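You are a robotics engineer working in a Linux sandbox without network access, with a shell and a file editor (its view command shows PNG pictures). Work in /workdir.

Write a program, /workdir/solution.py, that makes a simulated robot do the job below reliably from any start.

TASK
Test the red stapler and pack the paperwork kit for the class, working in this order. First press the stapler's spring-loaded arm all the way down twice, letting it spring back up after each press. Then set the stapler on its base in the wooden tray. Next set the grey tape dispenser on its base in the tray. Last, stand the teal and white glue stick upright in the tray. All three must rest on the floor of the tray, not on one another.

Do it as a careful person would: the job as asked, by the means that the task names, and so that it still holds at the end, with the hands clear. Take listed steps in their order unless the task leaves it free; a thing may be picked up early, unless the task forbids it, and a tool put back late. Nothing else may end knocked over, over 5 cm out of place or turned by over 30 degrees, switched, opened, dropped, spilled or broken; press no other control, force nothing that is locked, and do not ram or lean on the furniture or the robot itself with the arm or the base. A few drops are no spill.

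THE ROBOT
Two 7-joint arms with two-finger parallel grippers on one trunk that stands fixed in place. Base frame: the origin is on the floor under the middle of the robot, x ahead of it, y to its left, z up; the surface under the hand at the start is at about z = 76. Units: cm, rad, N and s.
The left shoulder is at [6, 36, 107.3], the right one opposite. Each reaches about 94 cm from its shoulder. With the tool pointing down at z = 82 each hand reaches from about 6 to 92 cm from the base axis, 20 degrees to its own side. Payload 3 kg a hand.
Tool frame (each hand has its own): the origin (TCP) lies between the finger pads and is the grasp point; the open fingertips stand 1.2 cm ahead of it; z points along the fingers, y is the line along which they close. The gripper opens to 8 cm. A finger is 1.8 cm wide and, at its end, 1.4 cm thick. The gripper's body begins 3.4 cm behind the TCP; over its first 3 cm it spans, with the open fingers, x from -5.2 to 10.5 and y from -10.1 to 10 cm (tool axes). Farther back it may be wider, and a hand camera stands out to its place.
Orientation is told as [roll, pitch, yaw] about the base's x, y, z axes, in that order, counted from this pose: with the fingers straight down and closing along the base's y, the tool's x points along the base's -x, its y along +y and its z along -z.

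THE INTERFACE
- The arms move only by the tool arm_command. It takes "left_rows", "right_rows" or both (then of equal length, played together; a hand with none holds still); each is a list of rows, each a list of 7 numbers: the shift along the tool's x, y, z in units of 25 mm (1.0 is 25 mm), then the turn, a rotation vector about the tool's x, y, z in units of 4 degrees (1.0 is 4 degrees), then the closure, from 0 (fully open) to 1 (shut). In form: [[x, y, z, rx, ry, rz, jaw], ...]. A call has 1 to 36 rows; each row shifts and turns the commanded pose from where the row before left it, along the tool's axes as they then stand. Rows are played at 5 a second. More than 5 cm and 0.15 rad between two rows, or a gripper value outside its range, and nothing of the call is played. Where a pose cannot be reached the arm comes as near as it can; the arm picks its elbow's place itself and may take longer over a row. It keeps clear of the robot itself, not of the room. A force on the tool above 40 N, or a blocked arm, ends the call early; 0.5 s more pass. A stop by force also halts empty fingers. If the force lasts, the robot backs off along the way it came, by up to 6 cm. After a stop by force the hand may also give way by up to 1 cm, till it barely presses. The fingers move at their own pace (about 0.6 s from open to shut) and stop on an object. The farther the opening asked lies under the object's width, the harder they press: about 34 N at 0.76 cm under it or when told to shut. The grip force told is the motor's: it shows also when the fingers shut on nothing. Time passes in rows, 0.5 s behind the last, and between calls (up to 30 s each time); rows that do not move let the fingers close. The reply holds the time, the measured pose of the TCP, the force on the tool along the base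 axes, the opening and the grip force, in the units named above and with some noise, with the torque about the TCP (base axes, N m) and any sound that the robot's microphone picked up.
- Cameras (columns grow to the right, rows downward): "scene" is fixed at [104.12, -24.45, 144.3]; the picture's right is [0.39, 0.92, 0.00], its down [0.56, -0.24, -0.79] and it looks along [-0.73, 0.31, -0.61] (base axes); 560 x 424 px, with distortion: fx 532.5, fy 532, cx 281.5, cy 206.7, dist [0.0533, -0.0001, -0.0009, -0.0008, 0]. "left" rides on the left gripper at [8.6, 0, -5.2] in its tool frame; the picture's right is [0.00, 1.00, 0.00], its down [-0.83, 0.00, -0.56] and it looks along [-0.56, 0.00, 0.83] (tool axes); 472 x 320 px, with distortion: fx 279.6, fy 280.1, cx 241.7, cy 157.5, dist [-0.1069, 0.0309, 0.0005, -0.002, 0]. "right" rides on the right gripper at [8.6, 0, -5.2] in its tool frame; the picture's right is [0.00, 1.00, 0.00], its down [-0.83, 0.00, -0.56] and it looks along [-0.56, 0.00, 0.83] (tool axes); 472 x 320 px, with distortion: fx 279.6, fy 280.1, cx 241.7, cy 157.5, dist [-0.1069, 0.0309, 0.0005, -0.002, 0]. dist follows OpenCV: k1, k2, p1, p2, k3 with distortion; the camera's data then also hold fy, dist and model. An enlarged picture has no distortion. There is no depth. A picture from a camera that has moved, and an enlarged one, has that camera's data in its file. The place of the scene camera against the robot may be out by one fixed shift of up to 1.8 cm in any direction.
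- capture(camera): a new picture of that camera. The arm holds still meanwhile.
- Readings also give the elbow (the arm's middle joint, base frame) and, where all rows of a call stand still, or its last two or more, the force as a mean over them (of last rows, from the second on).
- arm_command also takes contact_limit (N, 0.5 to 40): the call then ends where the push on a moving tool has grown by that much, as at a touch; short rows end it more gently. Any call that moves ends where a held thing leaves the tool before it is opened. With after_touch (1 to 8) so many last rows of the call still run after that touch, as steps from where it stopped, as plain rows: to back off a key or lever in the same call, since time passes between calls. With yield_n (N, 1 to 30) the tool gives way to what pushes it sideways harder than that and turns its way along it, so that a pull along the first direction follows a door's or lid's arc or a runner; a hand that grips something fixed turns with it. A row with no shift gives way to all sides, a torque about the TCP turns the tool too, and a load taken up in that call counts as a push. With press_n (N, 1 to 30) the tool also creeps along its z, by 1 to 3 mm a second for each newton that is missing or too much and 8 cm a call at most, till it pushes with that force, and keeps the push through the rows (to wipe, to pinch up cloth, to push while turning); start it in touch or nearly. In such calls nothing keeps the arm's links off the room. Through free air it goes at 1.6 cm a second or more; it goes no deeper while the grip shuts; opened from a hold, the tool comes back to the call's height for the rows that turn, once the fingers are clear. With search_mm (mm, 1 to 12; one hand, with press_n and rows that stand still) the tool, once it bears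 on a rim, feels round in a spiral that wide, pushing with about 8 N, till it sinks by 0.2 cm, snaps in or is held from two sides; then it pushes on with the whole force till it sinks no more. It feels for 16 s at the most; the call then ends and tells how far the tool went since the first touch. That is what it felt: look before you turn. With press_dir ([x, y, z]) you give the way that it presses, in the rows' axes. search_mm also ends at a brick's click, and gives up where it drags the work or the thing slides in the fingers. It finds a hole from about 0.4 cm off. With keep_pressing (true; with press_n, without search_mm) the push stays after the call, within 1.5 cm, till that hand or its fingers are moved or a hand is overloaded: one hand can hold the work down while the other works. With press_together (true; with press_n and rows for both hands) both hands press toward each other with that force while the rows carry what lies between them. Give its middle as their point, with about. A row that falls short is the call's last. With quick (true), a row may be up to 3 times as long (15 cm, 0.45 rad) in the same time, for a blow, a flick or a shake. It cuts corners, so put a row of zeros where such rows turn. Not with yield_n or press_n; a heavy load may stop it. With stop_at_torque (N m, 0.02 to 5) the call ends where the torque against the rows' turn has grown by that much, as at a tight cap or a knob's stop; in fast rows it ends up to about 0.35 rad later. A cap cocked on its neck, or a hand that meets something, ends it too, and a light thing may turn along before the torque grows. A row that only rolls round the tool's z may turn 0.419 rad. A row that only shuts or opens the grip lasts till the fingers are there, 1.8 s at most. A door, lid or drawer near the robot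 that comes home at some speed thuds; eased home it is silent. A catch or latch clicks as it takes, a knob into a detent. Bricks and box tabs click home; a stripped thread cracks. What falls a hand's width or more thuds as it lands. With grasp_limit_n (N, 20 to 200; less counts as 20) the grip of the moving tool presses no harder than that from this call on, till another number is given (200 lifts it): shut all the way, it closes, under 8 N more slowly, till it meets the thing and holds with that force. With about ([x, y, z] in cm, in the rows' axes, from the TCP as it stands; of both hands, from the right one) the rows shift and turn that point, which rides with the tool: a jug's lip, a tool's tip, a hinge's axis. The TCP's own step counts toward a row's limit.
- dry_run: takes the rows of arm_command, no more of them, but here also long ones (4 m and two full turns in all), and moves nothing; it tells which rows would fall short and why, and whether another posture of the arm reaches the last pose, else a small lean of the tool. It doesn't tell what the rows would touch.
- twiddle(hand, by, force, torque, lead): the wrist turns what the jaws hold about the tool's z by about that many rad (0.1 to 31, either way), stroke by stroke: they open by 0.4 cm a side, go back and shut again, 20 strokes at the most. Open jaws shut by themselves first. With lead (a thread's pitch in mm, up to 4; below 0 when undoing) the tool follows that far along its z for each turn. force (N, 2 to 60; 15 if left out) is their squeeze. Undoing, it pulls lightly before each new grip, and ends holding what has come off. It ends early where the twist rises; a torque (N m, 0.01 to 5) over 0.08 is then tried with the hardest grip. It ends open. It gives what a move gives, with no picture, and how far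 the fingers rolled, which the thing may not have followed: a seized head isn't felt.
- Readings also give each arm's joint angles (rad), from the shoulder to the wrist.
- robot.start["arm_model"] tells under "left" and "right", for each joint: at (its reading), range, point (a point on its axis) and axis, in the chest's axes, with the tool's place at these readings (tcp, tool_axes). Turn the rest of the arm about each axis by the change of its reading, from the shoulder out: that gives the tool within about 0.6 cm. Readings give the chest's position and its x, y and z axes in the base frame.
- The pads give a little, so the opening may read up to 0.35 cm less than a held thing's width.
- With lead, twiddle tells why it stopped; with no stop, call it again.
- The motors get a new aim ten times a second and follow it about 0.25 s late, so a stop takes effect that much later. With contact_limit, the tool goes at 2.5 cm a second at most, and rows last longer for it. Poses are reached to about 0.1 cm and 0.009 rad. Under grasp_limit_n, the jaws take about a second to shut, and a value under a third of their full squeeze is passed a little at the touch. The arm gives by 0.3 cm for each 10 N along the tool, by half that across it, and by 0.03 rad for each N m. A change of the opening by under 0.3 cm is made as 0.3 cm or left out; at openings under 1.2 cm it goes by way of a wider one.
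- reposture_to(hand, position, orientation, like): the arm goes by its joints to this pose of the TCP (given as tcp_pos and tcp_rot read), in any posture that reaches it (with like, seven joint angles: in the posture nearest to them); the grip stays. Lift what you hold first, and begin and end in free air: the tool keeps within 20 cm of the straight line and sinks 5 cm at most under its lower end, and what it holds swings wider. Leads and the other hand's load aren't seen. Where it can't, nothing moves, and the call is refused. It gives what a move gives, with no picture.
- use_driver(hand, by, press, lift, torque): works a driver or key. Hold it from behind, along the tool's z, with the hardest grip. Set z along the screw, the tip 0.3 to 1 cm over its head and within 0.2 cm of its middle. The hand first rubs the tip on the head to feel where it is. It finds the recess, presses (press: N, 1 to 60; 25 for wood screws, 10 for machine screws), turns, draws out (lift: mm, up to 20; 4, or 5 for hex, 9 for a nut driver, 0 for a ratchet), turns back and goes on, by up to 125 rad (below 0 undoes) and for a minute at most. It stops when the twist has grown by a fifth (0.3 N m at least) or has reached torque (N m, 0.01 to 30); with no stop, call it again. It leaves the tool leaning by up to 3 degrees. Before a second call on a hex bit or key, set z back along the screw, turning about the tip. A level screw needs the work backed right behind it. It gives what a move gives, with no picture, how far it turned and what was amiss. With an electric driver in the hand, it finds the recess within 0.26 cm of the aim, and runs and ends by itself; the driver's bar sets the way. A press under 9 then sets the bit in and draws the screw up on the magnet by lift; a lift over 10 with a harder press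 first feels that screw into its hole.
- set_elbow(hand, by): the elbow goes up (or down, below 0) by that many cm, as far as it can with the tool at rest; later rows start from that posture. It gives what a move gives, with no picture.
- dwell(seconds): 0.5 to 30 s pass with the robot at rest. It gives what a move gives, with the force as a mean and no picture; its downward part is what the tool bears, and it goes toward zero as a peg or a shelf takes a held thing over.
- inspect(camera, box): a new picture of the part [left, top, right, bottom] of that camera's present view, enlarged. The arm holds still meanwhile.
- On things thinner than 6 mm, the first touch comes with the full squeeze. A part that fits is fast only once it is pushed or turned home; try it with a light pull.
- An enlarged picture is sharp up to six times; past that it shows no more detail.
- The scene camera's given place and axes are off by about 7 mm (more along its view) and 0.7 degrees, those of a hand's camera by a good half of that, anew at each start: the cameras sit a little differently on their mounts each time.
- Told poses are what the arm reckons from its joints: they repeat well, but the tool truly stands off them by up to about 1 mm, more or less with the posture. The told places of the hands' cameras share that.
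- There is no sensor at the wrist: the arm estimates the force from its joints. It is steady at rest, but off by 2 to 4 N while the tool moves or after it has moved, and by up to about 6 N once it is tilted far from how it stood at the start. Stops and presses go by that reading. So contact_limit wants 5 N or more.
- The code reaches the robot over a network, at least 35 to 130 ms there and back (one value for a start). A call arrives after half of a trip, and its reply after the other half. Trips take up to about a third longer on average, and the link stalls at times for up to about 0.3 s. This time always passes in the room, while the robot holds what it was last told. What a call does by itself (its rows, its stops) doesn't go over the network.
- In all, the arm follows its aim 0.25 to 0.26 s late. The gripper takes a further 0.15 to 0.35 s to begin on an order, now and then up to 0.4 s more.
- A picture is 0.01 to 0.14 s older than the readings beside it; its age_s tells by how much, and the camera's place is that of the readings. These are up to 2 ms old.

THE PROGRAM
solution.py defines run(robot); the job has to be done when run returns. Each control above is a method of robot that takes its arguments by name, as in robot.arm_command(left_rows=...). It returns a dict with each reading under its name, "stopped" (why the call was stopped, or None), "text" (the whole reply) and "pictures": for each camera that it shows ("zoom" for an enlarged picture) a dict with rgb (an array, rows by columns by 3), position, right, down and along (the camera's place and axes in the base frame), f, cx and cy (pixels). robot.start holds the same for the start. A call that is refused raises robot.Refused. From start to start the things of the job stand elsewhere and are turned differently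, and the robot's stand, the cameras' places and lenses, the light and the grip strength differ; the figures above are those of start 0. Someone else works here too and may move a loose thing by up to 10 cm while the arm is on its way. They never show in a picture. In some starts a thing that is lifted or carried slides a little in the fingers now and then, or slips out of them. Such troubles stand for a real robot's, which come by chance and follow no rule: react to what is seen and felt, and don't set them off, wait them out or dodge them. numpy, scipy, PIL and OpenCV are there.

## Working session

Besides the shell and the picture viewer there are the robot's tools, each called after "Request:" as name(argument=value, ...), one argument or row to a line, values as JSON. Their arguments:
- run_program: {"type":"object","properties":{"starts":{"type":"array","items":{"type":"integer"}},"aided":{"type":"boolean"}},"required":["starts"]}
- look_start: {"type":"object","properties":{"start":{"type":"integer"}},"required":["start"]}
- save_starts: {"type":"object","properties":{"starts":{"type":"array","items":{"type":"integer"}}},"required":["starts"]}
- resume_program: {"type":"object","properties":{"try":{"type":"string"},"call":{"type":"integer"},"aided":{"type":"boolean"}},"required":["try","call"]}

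Start 0 reads:
time: 0.0
left_tcp_pos: [50.47, 36.49, 105.95]
left_tcp_rot: [0.0, 0.0, 0.0]
left_wrist_force: [0.0, 0.0, 0.0]
left_torque: [0.0, 0.0, 0.0]
left_width: 7.99
left_finger_force: 0.0
left_joint angles: [-0.044, -0.295, 0.03, 2.423, 0.01, 1.012, -0.019]
left_elbow: [4.69, 35.7, 139.9]
right_tcp_pos: [59.65, -13.12, 100.58]
right_tcp_rot: [0.0, 0.0, 0.001]
right_wrist_force: [0.0, 0.0, 0.0]
right_torque: [0.0, 0.0, 0.0]
right_width: 7.99
right_finger_force: 0.0
right_joint angles: [0.314, 0.175, 0.093, 2.021, -0.019, 0.948, 0.415]
right_elbow: [18.7, -31.09, 137.0]
chest position: [-0.01, 0.0, 107.3]
chest axes: [[1.0, 0.0, 0.0], [0.0, 1.0, 0.0], [0.0, 0.0, 1.0]]
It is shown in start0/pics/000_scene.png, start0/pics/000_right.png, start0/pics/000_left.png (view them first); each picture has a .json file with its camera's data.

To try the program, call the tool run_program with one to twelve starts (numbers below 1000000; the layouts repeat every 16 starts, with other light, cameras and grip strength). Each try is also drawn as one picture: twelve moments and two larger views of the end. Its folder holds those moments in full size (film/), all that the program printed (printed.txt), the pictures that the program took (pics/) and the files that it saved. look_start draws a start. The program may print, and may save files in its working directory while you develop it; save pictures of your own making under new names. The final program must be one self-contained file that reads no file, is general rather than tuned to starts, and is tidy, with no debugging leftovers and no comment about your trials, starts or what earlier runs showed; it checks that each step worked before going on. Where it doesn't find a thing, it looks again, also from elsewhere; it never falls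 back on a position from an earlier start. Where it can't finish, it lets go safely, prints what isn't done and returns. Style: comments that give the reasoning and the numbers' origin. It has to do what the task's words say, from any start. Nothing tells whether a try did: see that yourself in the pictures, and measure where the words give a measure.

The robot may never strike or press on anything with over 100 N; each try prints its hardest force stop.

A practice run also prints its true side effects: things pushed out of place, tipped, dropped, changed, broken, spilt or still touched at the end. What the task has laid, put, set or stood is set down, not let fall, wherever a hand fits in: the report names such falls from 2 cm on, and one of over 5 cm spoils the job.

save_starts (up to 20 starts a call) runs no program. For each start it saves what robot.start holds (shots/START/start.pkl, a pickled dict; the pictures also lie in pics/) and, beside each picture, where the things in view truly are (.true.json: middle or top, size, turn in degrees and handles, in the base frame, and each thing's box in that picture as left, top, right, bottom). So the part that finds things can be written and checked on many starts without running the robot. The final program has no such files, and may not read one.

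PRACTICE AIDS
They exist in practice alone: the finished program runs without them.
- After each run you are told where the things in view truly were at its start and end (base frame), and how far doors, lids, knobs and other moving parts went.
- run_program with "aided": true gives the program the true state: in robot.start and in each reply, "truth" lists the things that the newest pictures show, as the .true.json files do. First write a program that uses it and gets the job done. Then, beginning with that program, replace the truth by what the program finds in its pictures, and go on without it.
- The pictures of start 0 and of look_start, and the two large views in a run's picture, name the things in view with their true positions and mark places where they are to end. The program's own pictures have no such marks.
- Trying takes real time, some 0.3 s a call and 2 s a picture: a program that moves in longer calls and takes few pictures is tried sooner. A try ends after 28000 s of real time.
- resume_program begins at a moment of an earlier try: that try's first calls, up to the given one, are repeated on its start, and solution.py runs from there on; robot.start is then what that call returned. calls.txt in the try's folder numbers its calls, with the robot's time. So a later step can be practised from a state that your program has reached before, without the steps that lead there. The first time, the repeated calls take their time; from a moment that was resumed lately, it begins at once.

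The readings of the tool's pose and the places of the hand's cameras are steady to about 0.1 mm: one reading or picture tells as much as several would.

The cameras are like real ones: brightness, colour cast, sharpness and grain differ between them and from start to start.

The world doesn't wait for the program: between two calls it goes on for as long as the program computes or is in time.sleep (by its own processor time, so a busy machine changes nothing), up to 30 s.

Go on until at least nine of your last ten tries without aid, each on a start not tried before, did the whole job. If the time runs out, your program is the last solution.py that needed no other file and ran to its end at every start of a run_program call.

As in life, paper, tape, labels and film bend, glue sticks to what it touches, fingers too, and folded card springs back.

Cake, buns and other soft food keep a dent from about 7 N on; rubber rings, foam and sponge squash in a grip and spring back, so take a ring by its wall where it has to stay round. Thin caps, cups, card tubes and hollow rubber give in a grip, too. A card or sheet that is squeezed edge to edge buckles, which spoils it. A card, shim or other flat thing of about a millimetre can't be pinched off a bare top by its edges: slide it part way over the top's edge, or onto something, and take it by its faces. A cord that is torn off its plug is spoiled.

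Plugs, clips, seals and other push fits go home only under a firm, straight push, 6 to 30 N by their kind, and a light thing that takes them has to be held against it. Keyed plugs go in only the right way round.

```bash
cd /workdir; ls -laR . | head -50; cat start0/pics/*.json; nproc; free -g; python3 -c "import numpy, scipy, cv2, PIL; print(numpy.__version__, scipy.__version__, cv2.__version__, PIL.__version__)"; python3 --version
```

```text
.:
total 16
drwxr-xr-x  4 agent agent 4096 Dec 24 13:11 .
drwxr-xr-x 22 root  root  4096 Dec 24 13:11 ..
drwxr-xr-x  2 agent agent 4096 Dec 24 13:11 pics
drwxr-xr-x  3 agent agent 4096 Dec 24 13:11 start0

./pics:
total 8
drwxr-xr-x 2 agent agent 4096 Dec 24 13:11 .
drwxr-xr-x 4 agent agent 4096 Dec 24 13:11 ..

./start0:
total 12
drwxr-xr-x 3 agent agent 4096 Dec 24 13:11 .
drwxr-xr-x 4 agent agent 4096 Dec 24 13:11 ..
drwxr-xr-x 2 agent agent 4096 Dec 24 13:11 pics

./start0/pics:
total 764
drwxr-xr-x 2 agent agent   4096 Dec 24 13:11 .
drwxr-xr-x 3 agent agent   4096 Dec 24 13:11 ..
-rw-r--r-- 1 agent agent    272 Jan  1  1970 000_left.json
-rw-r--r-- 1 agent agent 251794 Jan  1  1970 000_left.png
-rw-r--r-- 1 agent agent    268 Jan  1  1970 000_right.json
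-rw-r--r-- 1 agent agent 176051 Jan  1  1970 000_right.png
-rw-r--r-- 1 agent agent    276 Jan  1  1970 000_scene.json
-rw-r--r-- 1 agent agent 331606 Jan  1  1970 000_scene.png
{"position": [41.79, 36.49, 111.13], "right": [0.0011, 1.0, 0.0002], "down": [0.8252, -0.0011, 0.5649], "along": [0.5649, -0.0004, -0.8252], "f": 279.6, "cx": 241.7, "cy": 157.5, "fy": 280.1, "dist": [-0.1069, 0.0309, 0.0005, -0.002, 0], "model": "radial", "age_s": 0.045}{"position": [50.99, -13.13, 105.81], "right": [-0.0001, 1.0, 0.001], "down": [0.826, -0.0005, 0.5637], "along": [0.5637, 0.001, -0.826], "f": 279.6, "cx": 241.7, "cy": 157.5, "fy": 280.1, "dist": [-0.1069, 0.0309, 0.0005, -0.002, 0], "model": "radial", "age_s": 0.03}{"position": [104.12, -24.45, 144.3], "right": [0.3915, 0.9202, 0.0], "down": [0.5643, -0.2401, -0.7899], "along": [-0.7268, 0.3093, -0.6133], "f": 532.5, "cx": 281.5, "cy": 206.7, "fy": 532.0, "dist": [0.0533, -0.0001, -0.0009, -0.0008, 0], "model": "radial", "age_s": 0.076}2
               total        used        free      shared  buff/cache   available
Mem:               3           0           3           0           0           3
Swap:              0           0           0
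2.3.5 1.16.1 4.12.0 12.3.0
Python 3.13.15
```

View /workdir/start0/pics/000_scene.png

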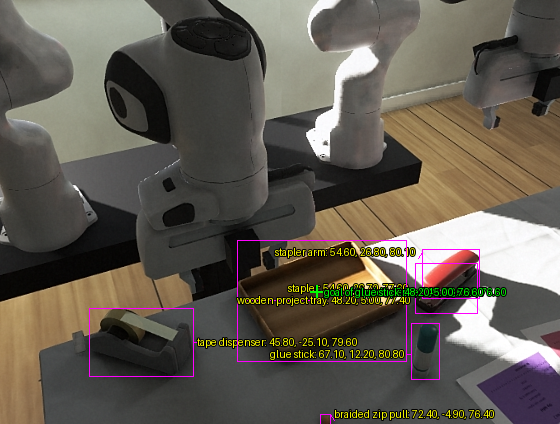

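View /workdir/start0/pics/000_right.png

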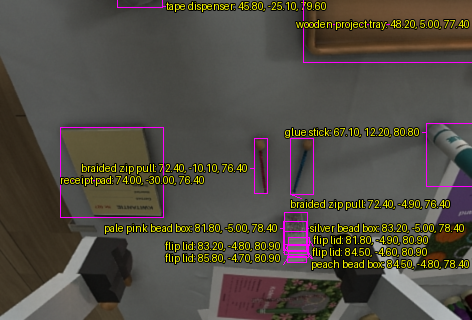

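View /workdir/start0/pics/000_left.png

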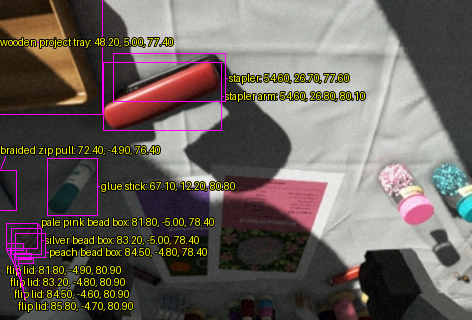

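Request:
save_starts(
  starts=[0,1,2,3,4,5,6,7,8,9,10,11,12,13,14,15],
)

```text
shots/0: start.pkl, pics/000_scene.true.json, pics/000_right.true.json, pics/000_left.true.json
shots/1: start.pkl, pics/000_scene.true.json, pics/000_right.true.json, pics/000_left.true.json
shots/2: start.pkl, pics/000_scene.true.json, pics/000_right.true.json, pics/000_left.true.json
shots/3: start.pkl, pics/000_scene.true.json, pics/000_right.true.json, pics/000_left.true.json
shots/4: start.pkl, pics/000_scene.true.json, pics/000_right.true.json, pics/000_left.true.json
shots/5: start.pkl, pics/000_scene.true.json, pics/000_right.true.json, pics/000_left.true.json
shots/6: start.pkl, pics/000_scene.true.json, pics/000_right.true.json, pics/000_left.true.json
shots/7: start.pkl, pics/000_scene.true.json, pics/000_right.true.json, pics/000_left.true.json
shots/8: start.pkl, pics/000_scene.true.json, pics/000_right.true.json, pics/000_left.true.json
shots/9: start.pkl, pics/000_scene.true.json, pics/000_right.true.json, pics/000_left.true.json
shots/10: start.pkl, pics/000_scene.true.json, pics/000_right.true.json, pics/000_left.true.json
shots/11: start.pkl, pics/000_scene.true.json, pics/000_right.true.json, pics/000_left.true.json
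shots/12: start.pkl, pics/000_scene.true.json, pics/000_right.true.json, pics/000_left.true.json
shots/13: start.pkl, pics/000_scene.true.json, pics/000_right.true.json, pics/000_left.true.json
shots/14: start.pkl, pics/000_scene.true.json, pics/000_right.true.json, pics/000_left.true.json
shots/15: start.pkl, pics/000_scene.true.json, pics/000_right.true.json, pics/000_left.true.json
```

```bash
cd /workdir; ls -la shots/0 shots/0/pics; cat shots/0/pics/000_scene.true.json; echo; cat shots/0/pics/000_left.true.json | head -c 3000; echo; python3 -c "
import pickle
d=pickle.load(open('shots/0/start.pkl','rb'))
for k,v in d.items():
    if k=='pictures':
        for c,p in v.items(): print(c,{a:(b.shape if a=='rgb' else b) for a,b in p.items()})
    else: print(repr(k),v)
"
```

```text
shots/0:
total 1600
drwxr-xr-x  3 agent agent    4096 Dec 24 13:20 .
drwxr-xr-x 18 agent agent    4096 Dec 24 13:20 ..
drwxr-xr-x  2 agent agent    4096 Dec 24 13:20 pics
-rw-r--r--  1 agent agent 1623485 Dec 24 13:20 start.pkl

shots/0/pics:
total 764
drwxr-xr-x 2 agent agent   4096 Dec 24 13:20 .
drwxr-xr-x 3 agent agent   4096 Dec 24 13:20 ..
-rw-r--r-- 1 agent agent    272 Jan  1  1970 000_left.json
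-rw-r--r-- 1 agent agent 248994 Jan  1  1970 000_left.png
-rw-r--r-- 1 agent agent   2790 Jan  1  1970 000_left.true.json
-rw-r--r-- 1 agent agent    268 Jan  1  1970 000_right.json
-rw-r--r-- 1 agent agent 161551 Jan  1  1970 000_right.png
-rw-r--r-- 1 agent agent   2838 Jan  1  1970 000_right.true.json
-rw-r--r-- 1 agent agent    276 Jan  1  1970 000_scene.json
-rw-r--r-- 1 agent agent 335194 Jan  1  1970 000_scene.png
-rw-r--r-- 1 agent agent   2638 Jan  1  1970 000_scene.true.json
{"time_s": 0.0, "things": [{"name": "stapler arm", "centre": [54.6, 26.8, 80.1], "handles": [[56.0, 22.9, 81.6]], "moves": "turns", "axis": [0.94, 0.34, 0.0], "pivot": [52.6, 32.3, 78.4], "now": -0.0, "shut_open": [0.0, 9.0], "box": [422, 249, 479, 298]}, {"name": "stapler", "centre": [54.6, 26.7, 77.6], "size": [15.0, 3.8, 3.2], "yaw": 110.0, "tilt": 0, "foot_top_z": [76.0, 79.2], "box": [415, 263, 477, 313]}, {"name": "tray", "top": [48.2, 5.0, 76.6], "size": [22.8, 15.8], "yaw": -86.0}, {"name": "tape dispenser", "centre": [45.8, -25.1, 79.6], "size": [15.0, 5.8, 7.2], "yaw": -133.0, "tilt": 0, "foot_top_z": [76.0, 83.2], "box": [89, 308, 193, 376]}, {"name": "glue stick", "centre": [67.1, 12.2, 80.8], "size": [2.5, 2.4, 9.7], "yaw": -77.0, "tilt": 0, "foot_top_z": [76.0, 85.7], "box": [411, 323, 439, 379]}, {"name": "braided zip pull", "centre": [72.4, -10.1, 76.4], "size": [8.8, 1.1, 1.2], "yaw": 8.0, "tilt": 3, "foot_top_z": [75.6, 77.3]}, {"name": "braided zip pull", "centre": [72.4, -4.9, 76.4], "size": [8.8, 1.1, 1.2], "yaw": -6.0, "tilt": 3, "foot_top_z": [75.6, 77.3], "box": [320, 414, 330, 425]}, {"name": "flip lid", "centre": [81.8, -4.9, 80.9], "handles": [[81.7, -3.6, 80.9]], "moves": "turns", "axis": [1.0, 0.08, 0.0], "pivot": [82.0, -6.3, 80.9], "now": -0.0, "shut_open": [0.0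, 140.0]}, {"name": "flip lid", "centre": [83.2, -4.8, 80.9], "handles": [[83.1, -3.5, 80.9]], "moves": "turns", "axis": [1.0, 0.06, 0.0], "pivot": [83.3, -6.3, 80.9], "now": -0.0, "shut_open": [0.0, 140.0]}, {"name": "wooden project tray", "centre": [48.2, 5.0, 77.4], "size": [24.0, 17.0, 2.8], "yaw": -86.0, "tilt": 0, "foot_top_z": [76.0, 78.8], "box": [237, 240, 406, 361]}, {"name": "pale pink bead box", "centre": [81.8, -5.0, 78.4], "size": [2.6, 1.2, 4.8], "yaw": -85.0, "tilt": 0, "foot_top_z": [76.0, 80.8]}, {"name": "receipt pad", "centre": [74.0, -30.0, 76.4], "size": [10.5, 14.8, 0.8], "yaw": -90.0, "tilt": 0, "foot_top_z": [76.0, 76.8]}, {"name": "flip lid", "centre": [84.5, -4.6, 80.9], "handles": [[84.4, -3.3, 80.9]], "moves": "turns", "axis": [1.0, 0.08, 0.0], "pivot": [84.6, -6.1, 80.9], "now": -0.0, "shut_open": [0.0, 140.0]}, {"name": "silver bead box", "centre": [83.2, -5.0, 78.4], "size": [2.6, 1.2, 4.8], "yaw": -87.0, "tilt": 0, "foot_top_z": [76.0, 80.8]}, {"name": "flip lid", "centre": [85.8, -4.7, 80.9], "handles": [[85.8, -3.4, 80.9]], "moves": "turns", "axis": [1.0, 0.07, 0.0], "pivot": [86.0, -6.1, 80.9], "now": -0.0, "shut_open": [0.0, 140.0]}, {"name": "peach bead box", "centre": [84.5, -4.8, 78.4], "size": [2.6, 1.2, 4.8], "yaw": -85.0, "tilt": 0, "foot_top_z": [76.0, 80.8]}]}
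{"time_s": 0.0, "things": [{"name": "stapler arm", "centre": [54.6, 26.8, 80.1], "handles": [[56.0, 22.9, 81.6]], "moves": "turns", "axis": [0.94, 0.34, 0.0], "pivot": [52.6, 32.3, 78.4], "now": -0.0, "shut_open": [0.0, 9.0], "box": [103, 62, 221, 130]}, {"name": "stapler", "centre": [54.6, 26.7, 77.6], "size": [15.0, 3.8, 3.2], "yaw": 110.0, "tilt": 0, "foot_top_z": [76.0, 79.2], "box": [113, 53, 225, 101]}, {"name": "tray", "top": [48.2, 5.0, 76.6], "size": [22.8, 15.8], "yaw": -86.0}, {"name": "tape dispenser", "centre": [45.8, -25.1, 79.6], "size": [15.0, 5.8, 7.2], "yaw": -133.0, "tilt": 0, "foot_top_z": [76.0, 83.2]}, {"name": "glue stick", "centre": [67.1, 12.2, 80.8], "size": [2.5, 2.4, 9.7], "yaw": -77.0, "tilt": 0, "foot_top_z": [76.0, 85.7], "box": [47, 158, 97, 215]}, {"name": "braided zip pull", "centre": [72.4, -10.1, 76.4], "size": [8.8, 1.1, 1.2], "yaw": 8.0, "tilt": 3, "foot_top_z": [75.6, 77.3]}, {"name": "braided zip pull", "centre": [72.4, -4.9, 76.4], "size": [8.8, 1.1, 1.2], "yaw": -6.0, "tilt": 3, "foot_top_z": [75.6, 77.3], "box": [-5, 170, 16, 210]}, {"name": "flip lid", "centre": [81.8, -4.9, 80.9], "handles": [[81.7, -3.6, 80.9]], "moves": "turns", "axis": [1.0, 0.08, 0.0], "pivot": [82.0, -6.3, 80.9], "now": -0.0, "shut_open": [0.0, 140.0], "box": [6, 243, 23, 250]}, {"name": "flip lid", "centre": [83.2, -4.8, 80.9], "handles": [[83.1, -3.5, 80.9]], "moves": "turns", "axis": [1.0, 0.06, 0.0], "pivot": [83.3, -6.3, 80.9], "now": -0.0, "shut_open": [0.0, 140.0], "box": [10, 248, 26, 254]}, {"name": "wooden project tray", "centre": [48.2, 5.0, 77.4], "size": [24.0, 17.0, 2.8], "yaw": -86.0, "tilt": 0, "foot_top_z": [76.0, 78.8], "box": [-4, -11, 102, 114]}, {"name": "pale pink bead box", "centre": [81.8, -5.0, 78.4], "size": [2.6, 1.2, 4.8], "yaw":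 -85.0, "tilt": 0, "foot_top_z": [76.0, 80.8], "box": [6, 223, 37, 248]}, {"name": "receipt pad", "centre": [74.0, -30.0, 76.4], "size": [10.5, 14.8, 0.8], "yaw": -90.0, "tilt": 0, "foot_top_z": [76.0, 76.8]}, {"name": "flip lid", "centre": [84.5, -4.6, 80.9], "handles": [[84.4, -3.3, 80.9]], "moves": "turns", "axis": [1.0, 0.08, 0.0], "pivot": [84.6, -6.1, 80.9], "now": -0.0, "shut_open": [0.0, 140.0], "box": [14, 253, 31, 259]}, {"name": "silver bead box", "centre": [83.2, -5.0, 78.4], "size": [2.6, 1.2, 4.8], "yaw": -87.0, "tilt": 0, "foot_top_z": [76.0, 80.8], "box": [11, 228, 41, 254]}, {"name": "flip lid", "centre": [85.8, -4.7, 80.9], "handles": [[85.8, -3.4, 80.9]], "moves": "turns", "axis": [1.0, 0.07, 0.0], "pivot": [86.0, -6.1, 80.9], "now": -0.0, "shut_open": [0.0, 140.0], "box": [18, 258, 33, 263]}, {"name": "peach bead box", "centre": [84.5, -4.8, 78.4], "size": [2.6, 1.2, 4.8], "yaw": -85.0, "tilt": 0, "foot_top_z": [76.0, 80.8], "box": [15, 233, 45, 257]}]}
'stopped' None
'text' time: 0.0
left_tcp_pos: [50.47, 36.49, 105.95]
left_tcp_rot: [0.0, 0.0, 0.0]
left_wrist_force: [0.0, 0.0, 0.0]
left_torque: [0.0, 0.0, 0.0]
left_width: 7.99
left_finger_force: 0.0
left_joint angles: [-0.044, -0.295, 0.03, 2.423, 0.01, 1.012, -0.019]
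left_elbow: [4.69, 35.7, 139.9]
right_tcp_pos: [59.65, -13.12, 100.58]
right_tcp_rot: [0.0, 0.0, 0.001]
right_wrist_force: [0.0, 0.0, 0.0]
right_torque: [0.0, 0.0, 0.0]
right_width: 7.99
right_finger_force: 0.0
right_joint angles: [0.314, 0.175, 0.093, 2.021, -0.019, 0.948, 0.415]
right_elbow: [18.7, -31.09, 137.0]
chest position: [-0.01, 0.0, 107.3]
chest axes: [[1.0, 0.0, 0.0], [0.0, 1.0, 0.0], [0.0, 0.0, 1.0]]
'time' 0.0
'left_tcp_pos' [50.47, 36.49, 105.95]
'left_tcp_rot' [0.0, 0.0, 0.0]
'left_wrist_force' [0.0, 0.0, 0.0]
'left_torque' [0.0, 0.0, 0.0]
'left_width' 7.99
'left_finger_force' 0.0
'left_joint angles' [-0.044, -0.295, 0.03, 2.423, 0.01, 1.012, -0.019]
'left_elbow' [4.69, 35.7, 139.9]
'right_tcp_pos' [59.65, -13.12, 100.58]
'right_tcp_rot' [0.0, 0.0, 0.001]
'right_wrist_force' [0.0, 0.0, 0.0]
'right_torque' [0.0, 0.0, 0.0]
'right_width' 7.99
'right_finger_force' 0.0
'right_joint angles' [0.314, 0.175, 0.093, 2.021, -0.019, 0.948, 0.415]
'right_elbow' [18.7, -31.09, 137.0]
'chest position' [-0.01, 0.0, 107.3]
'chest axes' [[1.0, 0.0, 0.0], [0.0, 1.0, 0.0], [0.0, 0.0, 1.0]]
scene {'position': array([104.12, -24.45, 144.3 ]), 'right': array([0.3915, 0.9202, 0.    ]), 'down': array([ 0.5643, -0.2401, -0.7899]), 'along': array([-0.7268,  0.3093, -0.6133]), 'f': 532.5, 'cx': 281.5, 'cy': 206.7, 'fy': 532.0, 'dist': array([ 0.0533, -0.0001, -0.0009, -0.0008,  0.    ]), 'model': 'radial', 'age_s': 0.076, 'rgb': (424, 560, 3)}
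right {'position': array([ 50.99, -13.13, 105.81]), 'right': array([-1.e-04,  1.e+00,  1.e-03]), 'down': array([ 8.260e-01, -5.000e-04,  5.637e-01]), 'along': array([ 0.5637,  0.001 , -0.826 ]), 'f': 279.6, 'cx': 241.7, 'cy': 157.5, 'fy': 280.1, 'dist': array([-0.1069,  0.0309,  0.0005, -0.002 ,  0.    ]), 'model': 'radial', 'age_s': 0.03, 'rgb': (320, 472, 3)}
left {'position': array([ 41.79,  36.49, 111.13]), 'right': array([1.1e-03, 1.0e+00, 2.0e-04]), 'down': array([ 0.8252, -0.0011,  0.5649]), 'along': array([ 5.649e-01, -4.000e-04, -8.252e-01]), 'f': 279.6, 'cx': 241.7, 'cy': 157.5, 'fy': 280.1, 'dist': array([-0.1069,  0.0309,  0.0005, -0.002 ,  0.    ]), 'model': 'radial', 'age_s': 0.045, 'rgb': (320, 472, 3)}
'arm_model' {'left': {'at': [-0.04276, -0.29514, 0.03019, 2.42287, 0.011, 1.01299, -0.01972], 'range': [[-2.86234, 2.86234], [-1.72788, 1.72788], [-2.86234, 2.86234], [0.10472, 3.03687], [-2.86234, 2.86234], [-0.57596, 3.12414], [-3.64774, 2.07694]], 'point': [[6.0, 36.0, 0.0], [6.0, 36.0, 0.0], [-3.18, 35.61, 30.23], [4.71, 35.69, 32.63], [41.66, 36.32, 19.33], [41.66, 36.32, 19.33], [50.47, 36.49, 8.64]], 'axis': [[0.0, 0.0, -1.0], [-0.0428, 0.9991, 0.0], [0.2907, 0.0125, -0.9567], [-0.0139, 0.9999, 0.0088], [-0.8487, -0.0164, 0.5287], [-0.0197, 0.9998, -0.0006], [-0.0007, 0.0006, 1.0]], 'slides': [False, False, False, False, False, False, False], 'tcp': [50.47, 36.49, -1.36], 'tool_axes': [[-1.0, 0.0, -0.0007], [0.0, 1.0, -0.0006], [0.0007, -0.0006, -1.0]]}, 'right': {'at': [0.31503, 0.17383, 0.0918, 2.02109, -0.01972, 0.94824, 0.41574], 'range': [[-2.86234, 2.86234], [-1.72788, 1.72788], [-2.86234, 2.86234], [0.10472, 3.03687], [-2.86234, 2.86234], [-0.57596, 3.12414], [-3.64774, 2.07694]], 'point': [[6.0, -36.0, 0.0], [6.0, -36.0, 0.0], [11.2, -34.31,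 31.12], [18.66, -31.08, 29.7], [51.63, -16.66, 13.99], [51.63, -16.66, 13.99], [59.67, -13.1, 3.28]], 'axis': [[0.0, 0.0, 1.0], [-0.3098, 0.9508, 0.0], [0.1644, 0.0536, 0.9849], [-0.3944, 0.9188, 0.0159], [0.7424, 0.3288, -0.5837], [-0.4049, 0.9143, -0.0001], [-0.0007, -0.0004, -1.0]], 'slides': [False, False, False, False, False, False, False], 'tcp': [59.66, -13.1, -6.72], 'tool_axes': [[-1.0, -0.0012, 0.0007], [-0.0012, 1.0, -0.0004], [-0.0007, -0.0004, -1.0]]}}
```

```bash
cd /workdir; cat > summ.py <<'E'
import json,pickle,sys,glob,os
for s in sorted(int(x) for x in os.listdir('shots')):
    if len(sys.argv)>1 and s not in map(int,sys.argv[1:]): continue
    th={}
    others=[]
    for c in ['scene','left','right']:
        for t in json.load(open(f'shots/{s}/pics/000_{c}.true.json'))['things']:
            k=t['name']+str(t.get('centre'))
            th[k]=t
    d=pickle.load(open(f'shots/{s}/start.pkl','rb'))
    print('==',s,d['left_tcp_pos'],d['left_tcp_rot'],d['right_tcp_pos'],d['right_tcp_rot'],d['chest position'],d['pictures']['scene']['position'],d['pictures']['scene']['along'], d['pictures']['scene']['f'],d['pictures']['left']['f'])
    for t in th.values():
        if t['name'] in('stapler','stapler arm','tape dispenser','glue stick','wooden project tray','tray'):
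            print('   ',{k:v for k,v in t.items() if k not in('box','moves','tilt')})
    print('    others:',[(t['name'],t['centre'][:2]) for t in th.values() if t['name'] not in('stapler','stapler arm','tape dispenser','glue stick','wooden project tray','tray','flip lid')])
E
python3 summ.py
python3 -c "
from PIL import Image
for c,(w,h) in dict(scene=(560,424),left=(472,320),right=(472,320)).items():
  for k in range(2):
    W=Image.new('RGB',(w*3,h*3))
    for i in range(8):
        W.paste(Image.open(f'shots/{k*8+i}/pics/000_{c}.png'),((i%3)*w,(i//3)*h))
    W.save(f'pics/m_{c}{k}.png')
"
```

```text
== 0 [50.47, 36.49, 105.95] [0.0, 0.0, 0.0] [59.65, -13.12, 100.58] [0.0, 0.0, 0.001] [-0.01, 0.0, 107.3] [104.12 -24.45 144.3 ] [-0.7268  0.3093 -0.6133] 532.5 279.6
    {'name': 'stapler arm', 'centre': [54.6, 26.8, 80.1], 'handles': [[56.0, 22.9, 81.6]], 'axis': [0.94, 0.34, 0.0], 'pivot': [52.6, 32.3, 78.4], 'now': -0.0, 'shut_open': [0.0, 9.0]}
    {'name': 'stapler', 'centre': [54.6, 26.7, 77.6], 'size': [15.0, 3.8, 3.2], 'yaw': 110.0, 'foot_top_z': [76.0, 79.2]}
    {'name': 'tray', 'top': [48.2, 5.0, 76.6], 'size': [22.8, 15.8], 'yaw': -86.0}
    {'name': 'tape dispenser', 'centre': [45.8, -25.1, 79.6], 'size': [15.0, 5.8, 7.2], 'yaw': -133.0, 'foot_top_z': [76.0, 83.2]}
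    {'name': 'glue stick', 'centre': [67.1, 12.2, 80.8], 'size': [2.5, 2.4, 9.7], 'yaw': -77.0, 'foot_top_z': [76.0, 85.7]}
    {'name': 'wooden project tray', 'centre': [48.2, 5.0, 77.4], 'size': [24.0, 17.0, 2.8], 'yaw': -86.0, 'foot_top_z': [76.0, 78.8]}
    others: [('braided zip pull', [72.4, -10.1]), ('braided zip pull', [72.4, -4.9]), ('pale pink bead box', [81.8, -5.0]), ('receipt pad', [74.0, -30.0]), ('silver bead box', [83.2, -5.0]), ('peach bead box', [84.5, -4.8])]
== 1 [51.65, 24.04, 106.08] [0.0, 0.0, 0.0] [49.25, -20.53, 107.83] [0.0, 0.0, 0.0] [-0.01, -0.02, 107.3] [ 83.22  39.92 155.49] [-0.4612 -0.4085 -0.7877] 439.4 279.6
    {'name': 'stapler arm', 'centre': [54.5, 25.1, 80.1], 'handles': [[55.8, 29.0, 81.6]], 'axis': [-0.95, 0.32, 0.0], 'pivot': [52.6, 19.6, 78.4], 'now': -0.0, 'shut_open': [0.0, 9.0]}
    {'name': 'stapler', 'centre': [54.5, 25.2, 77.6], 'size': [15.0, 3.8, 3.2], 'yaw': -109.0, 'foot_top_z': [76.0, 79.2]}
    {'name': 'tray', 'top': [57.7, -4.2, 76.6], 'size': [22.8, 15.8], 'yaw': 118.0}
    {'name': 'tape dispenser', 'centre': [50.5, -31.4, 79.6], 'size': [15.0, 5.8, 7.2], 'yaw': -91.0, 'foot_top_z': [76.0, 83.2]}
    {'name': 'glue stick', 'centre': [63.6, 15.3, 80.8], 'size': [2.5, 2.4, 9.7], 'yaw': -61.0, 'foot_top_z': [76.0, 85.7]}
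    {'name': 'wooden project tray', 'centre': [57.7, -4.2, 77.4], 'size': [24.0, 17.0, 2.8], 'yaw': 118.0, 'foot_top_z': [76.0, 78.8]}
    others: [('bead jar lid', [74.0, 50.0]), ('braided zip pull', [77.4, -20.1]), ('braided zip pull', [77.4, -14.9]), ('bead jar', [74.0, 50.0])]
== 2 [57.27, 38.05, 102.86] [0.0, 0.0, 0.0] [50.48, -17.73, 110.42] [0.0, 0.0, 0.0] [0.01, -0.01, 107.29] [135.19 -50.96 164.93] [-0.6806  0.4211 -0.5996] 572.4 279.6
    {'name': 'stapler arm', 'centre': [61.4, 29.0, 80.1], 'handles': [[64.1, 32.2, 81.6]], 'axis': [-0.76, 0.65, 0.0], 'pivot': [57.7, 24.6, 78.4], 'now': -0.0, 'shut_open': [0.0, 9.0]}
    {'name': 'stapler', 'centre': [61.5, 29.1, 77.6], 'size': [15.0, 3.8, 3.2], 'yaw': -130.0, 'foot_top_z': [76.0, 79.2]}
    {'name': 'tray', 'top': [54.4, -1.3, 76.6], 'size': [22.8, 15.8], 'yaw': 59.0}
    {'name': 'tape dispenser', 'centre': [60.4, -25.9, 79.6], 'size': [15.0, 5.8, 7.2], 'yaw': -111.0, 'foot_top_z': [76.0, 83.2]}
    {'name': 'glue stick', 'centre': [87.7, 10.5, 80.8], 'size': [2.5, 2.4, 9.7], 'yaw': -179.0, 'foot_top_z': [76.0, 85.7]}
    {'name': 'wooden project tray', 'centre': [54.4, -1.3, 77.4], 'size': [24.0, 17.0, 2.8], 'yaw': 59.0, 'foot_top_z': [76.0, 78.8]}
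    others: [('bead jar lid', [74.0, 60.0]), ('bead jar', [74.0, 60.0]), ('bead jar lid', [74.0, 69.0]), ('pattern handout', [87.8, 40.4]), ('bead jar', [74.0, 69.0]), ('braided zip pull', [77.4, -10.1]), ('pattern handout', [89.5, 27.7]), ('braided zip pull', [77.4, -4.9])]
== 3 [60.61, 30.63, 107.46] [0.002, 0.0, 0.0] [62.23, -31.35, 101.78] [0.0, 0.0, 0.0] [-0.01, -0.01, 107.33] [105.49  -1.87 150.2 ] [-0.7176  0.0285 -0.6959] 474.6 279.6
    {'name': 'stapler arm', 'centre': [48.9, 12.5, 80.1], 'handles': [[50.6, 16.3, 81.6]], 'axis': [-0.92, 0.4, 0.0], 'pivot': [46.6, 7.2, 78.4], 'now': -0.0, 'shut_open': [0.0, 9.0]}
    {'name': 'stapler', 'centre': [49.0, 12.6, 77.6], 'size': [15.0, 3.8, 3.2], 'yaw': -114.0, 'foot_top_z': [76.0, 79.2]}
    {'name': 'tray', 'top': [50.9, -6.7, 76.6], 'size': [22.8, 15.8], 'yaw': -176.0}
    {'name': 'tape dispenser', 'centre': [52.5, -29.6, 79.6], 'size': [15.0, 5.8, 7.2], 'yaw': -68.0, 'foot_top_z': [76.0, 83.2]}
    {'name': 'glue stick', 'centre': [66.8, 10.0, 80.8], 'size': [2.5, 2.4, 9.7], 'yaw': 154.0, 'foot_top_z': [76.0, 85.7]}
    {'name': 'wooden project tray', 'centre': [50.9, -6.7, 77.4], 'size': [24.0, 17.0, 2.8], 'yaw': -176.0, 'foot_top_z': [76.0, 78.8]}
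    others: [('receipt pad', [74.0, -35.0]), ('braided zip pull', [72.4, -15.1]), ('braided zip pull', [72.4, -9.9]), ('bead jar lid', [69.0, 55.0]), ('pale pink bead box', [81.8, -10.0]), ('bead jar', [69.0, 55.0]), ('silver bead box', [83.2, -10.0])]
== 4 [47.9, 37.48, 100.7] [0.001, 0.0, 0.0] [65.56, -19.06, 110.02] [0.0, 0.0, 0.0] [0.01, -0.02, 107.31] [ 43.5  -74.32 139.73] [ 0.0276  0.8142 -0.58  ] 444.7 279.6
    {'name': 'stapler arm', 'centre': [59.4, 35.9, 80.1], 'handles': [[55.6, 34.2, 81.6]], 'axis': [0.39, -0.92, 0.0], 'pivot': [64.7, 38.1, 78.4], 'now': -0.0, 'shut_open': [0.0, 9.0]}
    {'name': 'stapler', 'centre': [59.3, 35.8, 77.6], 'size': [15.0, 3.8, 3.2], 'yaw': 23.0, 'foot_top_z': [76.0, 79.2]}
    {'name': 'tray', 'top': [51.3, 0.4, 76.6], 'size': [22.8, 15.8], 'yaw': -94.0}
    {'name': 'tape dispenser', 'centre': [51.9, -29.9, 79.6], 'size': [15.0, 5.8, 7.2], 'yaw': 89.0, 'foot_top_z': [76.0, 83.2]}
    {'name': 'glue stick', 'centre': [66.4, 20.0, 80.8], 'size': [2.5, 2.4, 9.7], 'yaw': -2.0, 'foot_top_z': [76.0, 85.7]}
    others: [('braided zip pull', [77.4, -15.1]), ('braided zip pull', [77.4, -9.9]), ('bead jar', [74.0, 55.0]), ('pale pink bead box', [86.8, -10.0]), ('receipt pad', [79.0, -35.0]), ('silver bead box', [88.2, -10.0]), ('bead jar lid', [74.0, 64.0])]
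== 5 [55.35, 36.07, 109.77] [0.002, 0.001, -0.002] [65.67, -13.94, 110.55] [0.0, 0.0, 0.0] [0.01, -0.01, 107.29] [100.32 -10.94 148.36] [-0.6871  0.2412 -0.6853] 538.5 279.6
    {'name': 'stapler arm', 'centre': [47.8, 28.5, 80.1], 'handles': [[50.6, 25.5, 81.6]], 'axis': [0.73, 0.68, 0.0], 'pivot': [43.9, 32.7, 78.4], 'now': -0.0, 'shut_open': [0.0, 9.0]}
    {'name': 'stapler', 'centre': [47.9, 28.4, 77.6], 'size': [15.0, 3.8, 3.2], 'yaw': 133.0, 'foot_top_z': [76.0, 79.2]}
    {'name': 'tray', 'top': [50.2, 6.3, 76.6], 'size': [22.8, 15.8], 'yaw': 106.0}
    {'name': 'tape dispenser', 'centre': [50.2, -19.1, 79.6], 'size': [15.0, 5.8, 7.2], 'yaw': -108.0, 'foot_top_z': [76.0, 83.2]}
    {'name': 'glue stick', 'centre': [65.9, 6.2, 80.8], 'size': [2.5, 2.4, 9.7], 'yaw': 76.0, 'foot_top_z': [76.0, 85.7]}
    others: [('braided zip pull', [72.4, -10.1]), ('braided zip pull', [72.4, -4.9]), ('pale pink bead box', [81.8, -5.0]), ('bead jar lid', [69.0, 60.0]), ('silver bead box', [83.2, -5.0]), ('peach bead box', [84.5, -4.8]), ('receipt pad', [74.0, -30.0])]
== 6 [54.58, 29.63, 104.38] [0.0, 0.0, 0.0] [61.31, -16.82, 100.97] [0.0, 0.0, 0.0] [-0.0, -0.01, 107.3] [ 83.52  67.7  138.32] [-0.4309 -0.6571 -0.6185] 456.0 279.6
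    {'name': 'stapler arm', 'centre': [57.0, 32.3, 80.1], 'handles': [[53.5, 34.4, 81.6]], 'axis': [-0.51, -0.86, 0.0], 'pivot': [62.0, 29.4, 78.4], 'now': -0.0, 'shut_open': [0.0, 9.0]}
    {'name': 'stapler', 'centre': [56.9, 32.4, 77.6], 'size': [15.0, 3.8, 3.2], 'yaw': -31.0, 'foot_top_z': [76.0, 79.2]}
    {'name': 'tray', 'top': [55.0, -1.9, 76.6], 'size': [22.8, 15.8], 'yaw': 154.0}
    {'name': 'tape dispenser', 'centre': [51.1, -32.4, 79.6], 'size': [15.0, 5.8, 7.2], 'yaw': -163.0, 'foot_top_z': [76.0, 83.2]}
    {'name': 'glue stick', 'centre': [76.8, 3.1, 80.8], 'size': [2.5, 2.4, 9.7], 'yaw': 106.0, 'foot_top_z': [76.0, 85.7]}
    {'name': 'wooden project tray', 'centre': [55.0, -1.9, 77.4], 'size': [24.0, 17.0, 2.8], 'yaw': 154.0, 'foot_top_z': [76.0, 78.8]}
    others: [('braided zip pull', [77.4, -15.1]), ('braided zip pull', [77.4, -9.9]), ('pale pink bead box', [86.8, -10.0]), ('receipt pad', [79.0, -35.0]), ('silver bead box', [88.2, -10.0]), ('peach bead box', [89.5, -9.8])]
== 7 [57.2, 24.49, 102.29] [0.0, 0.0, 0.0] [55.32, -22.96, 100.49] [0.0, -0.002, 0.0] [-0.01, -0.03, 107.3] [ 84.3  -63.75 153.51] [-0.5089  0.5497 -0.6625] 508.9 279.6
    {'name': 'stapler arm', 'centre': [53.5, 29.8, 80.1], 'handles': [[51.5, 33.4, 81.6]], 'axis': [-0.88, -0.47, 0.0], 'pivot': [56.2, 24.7, 78.4], 'now': -0.0, 'shut_open': [0.0, 9.0]}
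    {'name': 'stapler', 'centre': [53.4, 29.9, 77.6], 'size': [15.0, 3.8, 3.2], 'yaw': -62.0, 'foot_top_z': [76.0, 79.2]}
    {'name': 'tray', 'top': [53.7, 4.0, 76.6], 'size': [22.8, 15.8], 'yaw': 25.0}
    {'name': 'tape dispenser', 'centre': [44.9, -43.6, 79.7], 'size': [15.0, 5.8, 7.2], 'yaw': -124.0, 'foot_top_z': [76.0, 83.4]}
    {'name': 'glue stick', 'centre': [61.7, -21.0, 80.8], 'size': [2.5, 2.4, 9.7], 'yaw': 76.0, 'foot_top_z': [76.0, 85.7]}
    {'name': 'wooden project tray', 'centre': [53.7, 4.0, 77.4], 'size': [24.0, 17.0, 2.8], 'yaw': 25.0, 'foot_top_z': [76.0, 78.8]}
    others: [('braided zip pull', [72.4, -20.1]), ('braided zip pull', [72.4, -14.9]), ('bead jar lid', [69.0, 50.0]), ('receipt pad', [74.0, -40.0]), ('pale pink bead box', [81.8, -15.0]), ('bead jar', [69.0, 50.0]), ('silver bead box', [83.2, -15.0])]
== 8 [54.79, 36.91, 102.04] [-0.001, 0.0, 0.002] [66.56, -13.48, 105.62] [0.0, 0.0, 0.0] [-0.0, 0.0, 107.3] [104.62 -32.31 150.12] [-0.6388  0.365  -0.6773] 501.8 279.6
    {'name': 'stapler arm', 'centre': [50.9, 32.5, 80.1], 'handles': [[50.0, 28.5, 81.6]], 'axis': [0.97, -0.23, 0.0], 'pivot': [52.3, 38.1, 78.4], 'now': -0.0, 'shut_open': [0.0, 9.0]}
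    {'name': 'stapler', 'centre': [50.9, 32.4, 77.6], 'size': [15.0, 3.8, 3.2], 'yaw': 77.0, 'foot_top_z': [76.0, 79.2]}
    {'name': 'tray', 'top': [59.0, 5.0, 76.6], 'size': [22.8, 15.8], 'yaw': 90.0}
    {'name': 'tape dispenser', 'centre': [53.6, -23.0, 79.6], 'size': [15.0, 5.8, 7.2], 'yaw': 103.0, 'foot_top_z': [76.0, 83.2]}
    {'name': 'glue stick', 'centre': [82.8, 1.5, 80.8], 'size': [2.5, 2.4, 9.7], 'yaw': -75.0, 'foot_top_z': [76.0, 85.7]}
    {'name': 'wooden project tray', 'centre': [59.0, 5.0, 77.4], 'size': [24.0, 17.0, 2.8], 'yaw': 90.0, 'foot_top_z': [76.0, 78.8]}
    others: [('braided zip pull', [77.4, -10.1]), ('braided zip pull', [77.4, -4.9]), ('bead jar lid', [74.0, 60.0]), ('pale pink bead box', [86.8, -5.0]), ('receipt pad', [79.0, -30.0]), ('silver bead box', [88.2, -5.0])]
== 9 [47.37, 33.91, 101.39] [0.0, -0.001, -0.005] [50.59, -18.86, 110.57] [0.0, 0.0, 0.0] [-0.01, -0.01, 107.32] [112.17 -17.53 149.46] [-0.7454  0.1668 -0.6454] 517.6 279.6
    {'name': 'stapler arm', 'centre': [54.6, 26.8, 80.1], 'handles': [[52.9, 30.6, 81.6]], 'axis': [-0.92, -0.4, 0.0], 'pivot': [56.9, 21.5, 78.4], 'now': -0.0, 'shut_open': [0.0, 9.0]}
    {'name': 'stapler', 'centre': [54.5, 26.9, 77.6], 'size': [15.0, 3.8, 3.2], 'yaw': -66.0, 'foot_top_z': [76.0, 79.2]}
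    {'name': 'tray', 'top': [59.6, 3.1, 76.6], 'size': [22.8, 15.8], 'yaw': -93.0}
    {'name': 'tape dispenser', 'centre': [55.2, -35.4, 79.6], 'size': [15.0, 5.8, 7.2], 'yaw': -140.0, 'foot_top_z': [76.0, 83.2]}
    {'name': 'glue stick', 'centre': [69.0, 18.8, 80.8], 'size': [2.5, 2.4, 9.7], 'yaw': 103.0, 'foot_top_z': [76.0, 85.7]}
    {'name': 'wooden project tray', 'centre': [59.6, 3.1, 77.4], 'size': [24.0, 17.0, 2.8], 'yaw': -93.0, 'foot_top_z': [76.0, 78.8]}
    others: [('bead jar', [74.0, 55.0]), ('braided zip pull', [77.4, -15.1]), ('braided zip pull', [77.4, -9.9]), ('bead jar lid', [74.0, 64.0])]
== 10 [43.75, 35.9, 109.61] [0.002, -0.002, 0.0] [59.36, -2.21, 110.48] [0.0, 0.0, 0.0] [-0.01, 0.01, 107.29] [113.63 -51.98 173.45] [-0.5954  0.4289 -0.6794] 572.4 279.6
    {'name': 'stapler arm', 'centre': [46.0, 39.7, 80.1], 'handles': [[50.1, 39.2, 81.6]], 'axis': [0.11, 0.99, 0.0], 'pivot': [40.2, 40.4, 78.4], 'now': -0.0, 'shut_open': [0.0, 9.0]}
    {'name': 'stapler', 'centre': [46.1, 39.7, 77.6], 'size': [15.0, 3.8, 3.2], 'yaw': 173.0, 'foot_top_z': [76.0, 79.2]}
    {'name': 'tray', 'top': [53.4, 19.7, 76.6], 'size': [22.8, 15.8], 'yaw': 5.0}
    {'name': 'tape dispenser', 'centre': [54.1, -25.7, 79.6], 'size': [15.0, 5.8, 7.2], 'yaw': 73.0, 'foot_top_z': [76.0, 83.2]}
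    {'name': 'glue stick', 'centre': [67.0, 1.1, 80.8], 'size': [2.5, 2.4, 9.7], 'yaw': 128.0, 'foot_top_z': [76.0, 85.7]}
    {'name': 'wooden project tray', 'centre': [53.4, 19.7, 77.4], 'size': [24.0, 17.0, 2.8], 'yaw': 5.0, 'foot_top_z': [76.0, 78.8]}
    others: [('braided zip pull', [72.4, -4.9]), ('braided zip pull', [72.4, -10.1]), ('pale pink bead box', [81.8, -5.0]), ('silver bead box', [83.2, -5.0]), ('peach bead box', [84.5, -4.8]), ('pale pink bead box', [85.9, -4.8])]
== 11 [54.16, 39.87, 101.76] [0.0, 0.0, 0.0] [57.1, -11.35, 100.95] [0.0, 0.0, 0.0] [0.0, -0.0, 107.3] [ 89.65 -40.85 156.54] [-0.4777  0.5078 -0.7169] 464.5 279.6
    {'name': 'stapler arm', 'centre': [67.8, 38.8, 80.1], 'handles': [[68.3, 42.9, 81.6]], 'axis': [-0.99, 0.13, 0.0], 'pivot': [67.0, 33.1, 78.4], 'now': -0.0, 'shut_open': [0.0, 9.0]}
    {'name': 'stapler', 'centre': [67.8, 38.9, 77.6], 'size': [15.0, 3.8, 3.2], 'yaw': -98.0, 'foot_top_z': [76.0, 79.2]}
    {'name': 'tray', 'top': [56.0, 6.4, 76.6], 'size': [22.8, 15.8], 'yaw': 62.0}
    {'name': 'tape dispenser', 'centre': [50.5, -22.6, 79.6], 'size': [15.0, 5.8, 7.2], 'yaw': 59.0, 'foot_top_z': [76.0, 83.2]}
    {'name': 'glue stick', 'centre': [75.1, 4.6, 80.8], 'size': [2.5, 2.4, 9.7], 'yaw': -172.0, 'foot_top_z': [76.0, 85.7]}
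    {'name': 'wooden project tray', 'centre': [56.0, 6.4, 77.4], 'size': [24.0, 17.0, 2.8], 'yaw': 62.0, 'foot_top_z': [76.0, 78.8]}
    others: [('braided zip pull', [77.4, -10.1]), ('braided zip pull', [77.4, -4.9]), ('bead jar lid', [74.0, 60.0]), ('bead jar', [74.0, 60.0]), ('receipt pad', [79.0, -30.0]), ('pale pink bead box', [86.8, -5.0]), ('silver bead box', [88.2, -5.0])]
== 12 [44.31, 27.09, 103.05] [0.0, 0.0, 0.0] [55.95, -16.78, 109.49] [0.0, 0.0, 0.0] [0.01, 0.01, 107.3] [ 22.46 -67.66 133.16] [ 0.3186  0.7857 -0.5303] 484.5 279.6
    {'name': 'stapler arm', 'centre': [55.4, 24.3, 80.1], 'handles': [[51.3, 24.7, 81.6]], 'axis': [-0.11, -0.99, 0.0], 'pivot': [61.2, 23.7, 78.4], 'now': -0.0, 'shut_open': [0.0, 9.0]}
    {'name': 'stapler', 'centre': [55.3, 24.3, 77.6], 'size': [15.0, 3.8, 3.2], 'yaw': -6.0, 'foot_top_z': [76.0, 79.2]}
    {'name': 'tray', 'top': [50.9, 4.3, 76.6], 'size': [22.8, 15.8], 'yaw': -97.0}
    {'name': 'tape dispenser', 'centre': [57.4, -31.8, 79.6], 'size': [15.0, 5.8, 7.2], 'yaw': 179.0, 'foot_top_z': [76.0, 83.2]}
    {'name': 'glue stick', 'centre': [70.7, 13.0, 80.8], 'size': [2.5, 2.4, 9.7], 'yaw': 62.0, 'foot_top_z': [76.0, 85.7]}
    {'name': 'wooden project tray', 'centre': [50.9, 4.3, 77.4], 'size': [24.0, 17.0, 2.8], 'yaw': -97.0, 'foot_top_z': [76.0, 78.8]}
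    others: [('braided zip pull', [72.4, -10.1]), ('braided zip pull', [72.4, -4.9]), ('receipt pad', [74.0, -30.0]), ('pale pink bead box', [81.8, -5.0]), ('silver bead box', [83.2, -5.0]), ('peach bead box', [84.5, -4.8])]
== 13 [47.71, 37.34, 108.06] [0.0, 0.0, 0.002] [66.42, -15.52, 106.36] [0.0, 0.0, 0.0] [0.02, 0.02, 107.28] [111.43 -17.4  142.92] [-0.7039  0.2924 -0.6474] 480.4 279.6
    {'name': 'stapler arm', 'centre': [55.0, 31.0, 80.1], 'handles': [[51.0, 31.9, 81.6]], 'axis': [-0.23, -0.97, 0.0], 'pivot': [60.6, 29.7, 78.4], 'now': -0.0, 'shut_open': [0.0, 9.0]}
    {'name': 'stapler', 'centre': [54.9, 31.0, 77.6], 'size': [15.0, 3.8, 3.2], 'yaw': -13.0, 'foot_top_z': [76.0, 79.2]}
    {'name': 'tray', 'top': [53.2, 12.0, 76.6], 'size': [22.8, 15.8], 'yaw': 9.0}
    {'name': 'tape dispenser', 'centre': [60.7, -17.1, 79.6], 'size': [15.0, 5.8, 7.2], 'yaw': -174.0, 'foot_top_z': [76.0, 83.2]}
    {'name': 'glue stick', 'centre': [81.3, -2.2, 80.8], 'size': [2.5, 2.4, 9.7], 'yaw': -29.0, 'foot_top_z': [76.0, 85.7]}
    others: [('braided zip pull', [77.4, -15.1]), ('braided zip pull', [77.4, -9.9]), ('pale pink bead box', [86.8, -10.0]), ('silver bead box', [88.2, -10.0]), ('pale pink bead box', [90.9, -9.8]), ('receipt pad', [79.0, -35.0]), ('bead jar lid', [74.0, 55.0])]
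== 14 [51.86, 37.5, 107.86] [0.0, 0.0, 0.0] [64.18, -24.32, 108.17] [-0.002, -0.002, 0.0] [-0.0, -0.02, 107.3] [ 33.44 -70.93 134.88] [ 0.193   0.8218 -0.5361] 478.2 279.6
    {'name': 'stapler arm', 'centre': [49.5, 30.7, 80.1], 'handles': [[53.4, 29.5, 81.6]], 'axis': [0.31, 0.95, 0.0], 'pivot': [44.0, 32.5, 78.4], 'now': -0.0, 'shut_open': [0.0, 9.0]}
    {'name': 'stapler', 'centre': [49.6, 30.7, 77.6], 'size': [15.0, 3.8, 3.2], 'yaw': 162.0, 'foot_top_z': [76.0, 79.2]}
    {'name': 'tray', 'top': [53.7, 7.2, 76.6], 'size': [22.8, 15.8], 'yaw': -177.0}
    {'name': 'tape dispenser', 'centre': [62.6, -28.4, 79.6], 'size': [15.0, 5.8, 7.2], 'yaw': -94.0, 'foot_top_z': [76.0, 83.2]}
    {'name': 'glue stick', 'centre': [84.5, 3.9, 80.8], 'size': [2.5, 2.4, 9.7], 'yaw': -142.0, 'foot_top_z': [76.0, 85.7]}
    others: [('braided zip pull', [77.4, -15.1]), ('bead jar lid', [74.0, 55.0]), ('braided zip pull', [77.4, -9.9]), ('receipt pad', [79.0, -35.0]), ('bead jar', [74.0, 55.0]), ('pale pink bead box', [86.8, -10.0]), ('silver bead box', [88.2, -10.0])]
== 15 [60.7, 23.58, 105.41] [-0.001, 0.0, -0.001] [60.66, -26.98, 99.74] [0.0, 0.0, 0.0] [-0.01, 0.02, 107.3] [ 27.09  58.54 144.32] [ 0.2548 -0.6881 -0.6794] 562.5 279.6
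    {'name': 'stapler arm', 'centre': [58.8, 25.9, 80.1], 'handles': [[54.7, 25.5, 81.6]], 'axis': [0.1, -1.0, 0.0], 'pivot': [64.6, 26.5, 78.4], 'now': -0.0, 'shut_open': [0.0, 9.0]}
    {'name': 'stapler', 'centre': [58.7, 25.9, 77.6], 'size': [15.0, 3.8, 3.2], 'yaw': 6.0, 'foot_top_z': [76.0, 79.2]}
    {'name': 'tray', 'top': [58.8, 2.5, 76.6], 'size': [22.8, 15.8], 'yaw': -105.0}
    {'name': 'tape dispenser', 'centre': [51.2, -29.8, 79.6], 'size': [15.0, 5.8, 7.2], 'yaw': 59.0, 'foot_top_z': [76.0, 83.2]}
    {'name': 'glue stick', 'centre': [65.2, -19.5, 80.8], 'size': [2.5, 2.4, 9.7], 'yaw': 11.0, 'foot_top_z': [76.0, 85.7]}
    {'name': 'wooden project tray', 'centre': [58.8, 2.5, 77.4], 'size': [24.0, 17.0, 2.8], 'yaw': -105.0, 'foot_top_z': [76.0, 78.8]}
    others: [('braided zip pull', [77.4, -20.1]), ('braided zip pull', [77.4, -14.9]), ('receipt pad', [79.0, -40.0]), ('pale pink bead box', [86.8, -15.0]), ('bead jar lid', [74.0, 50.0]), ('silver bead box', [88.2, -15.0])]
```

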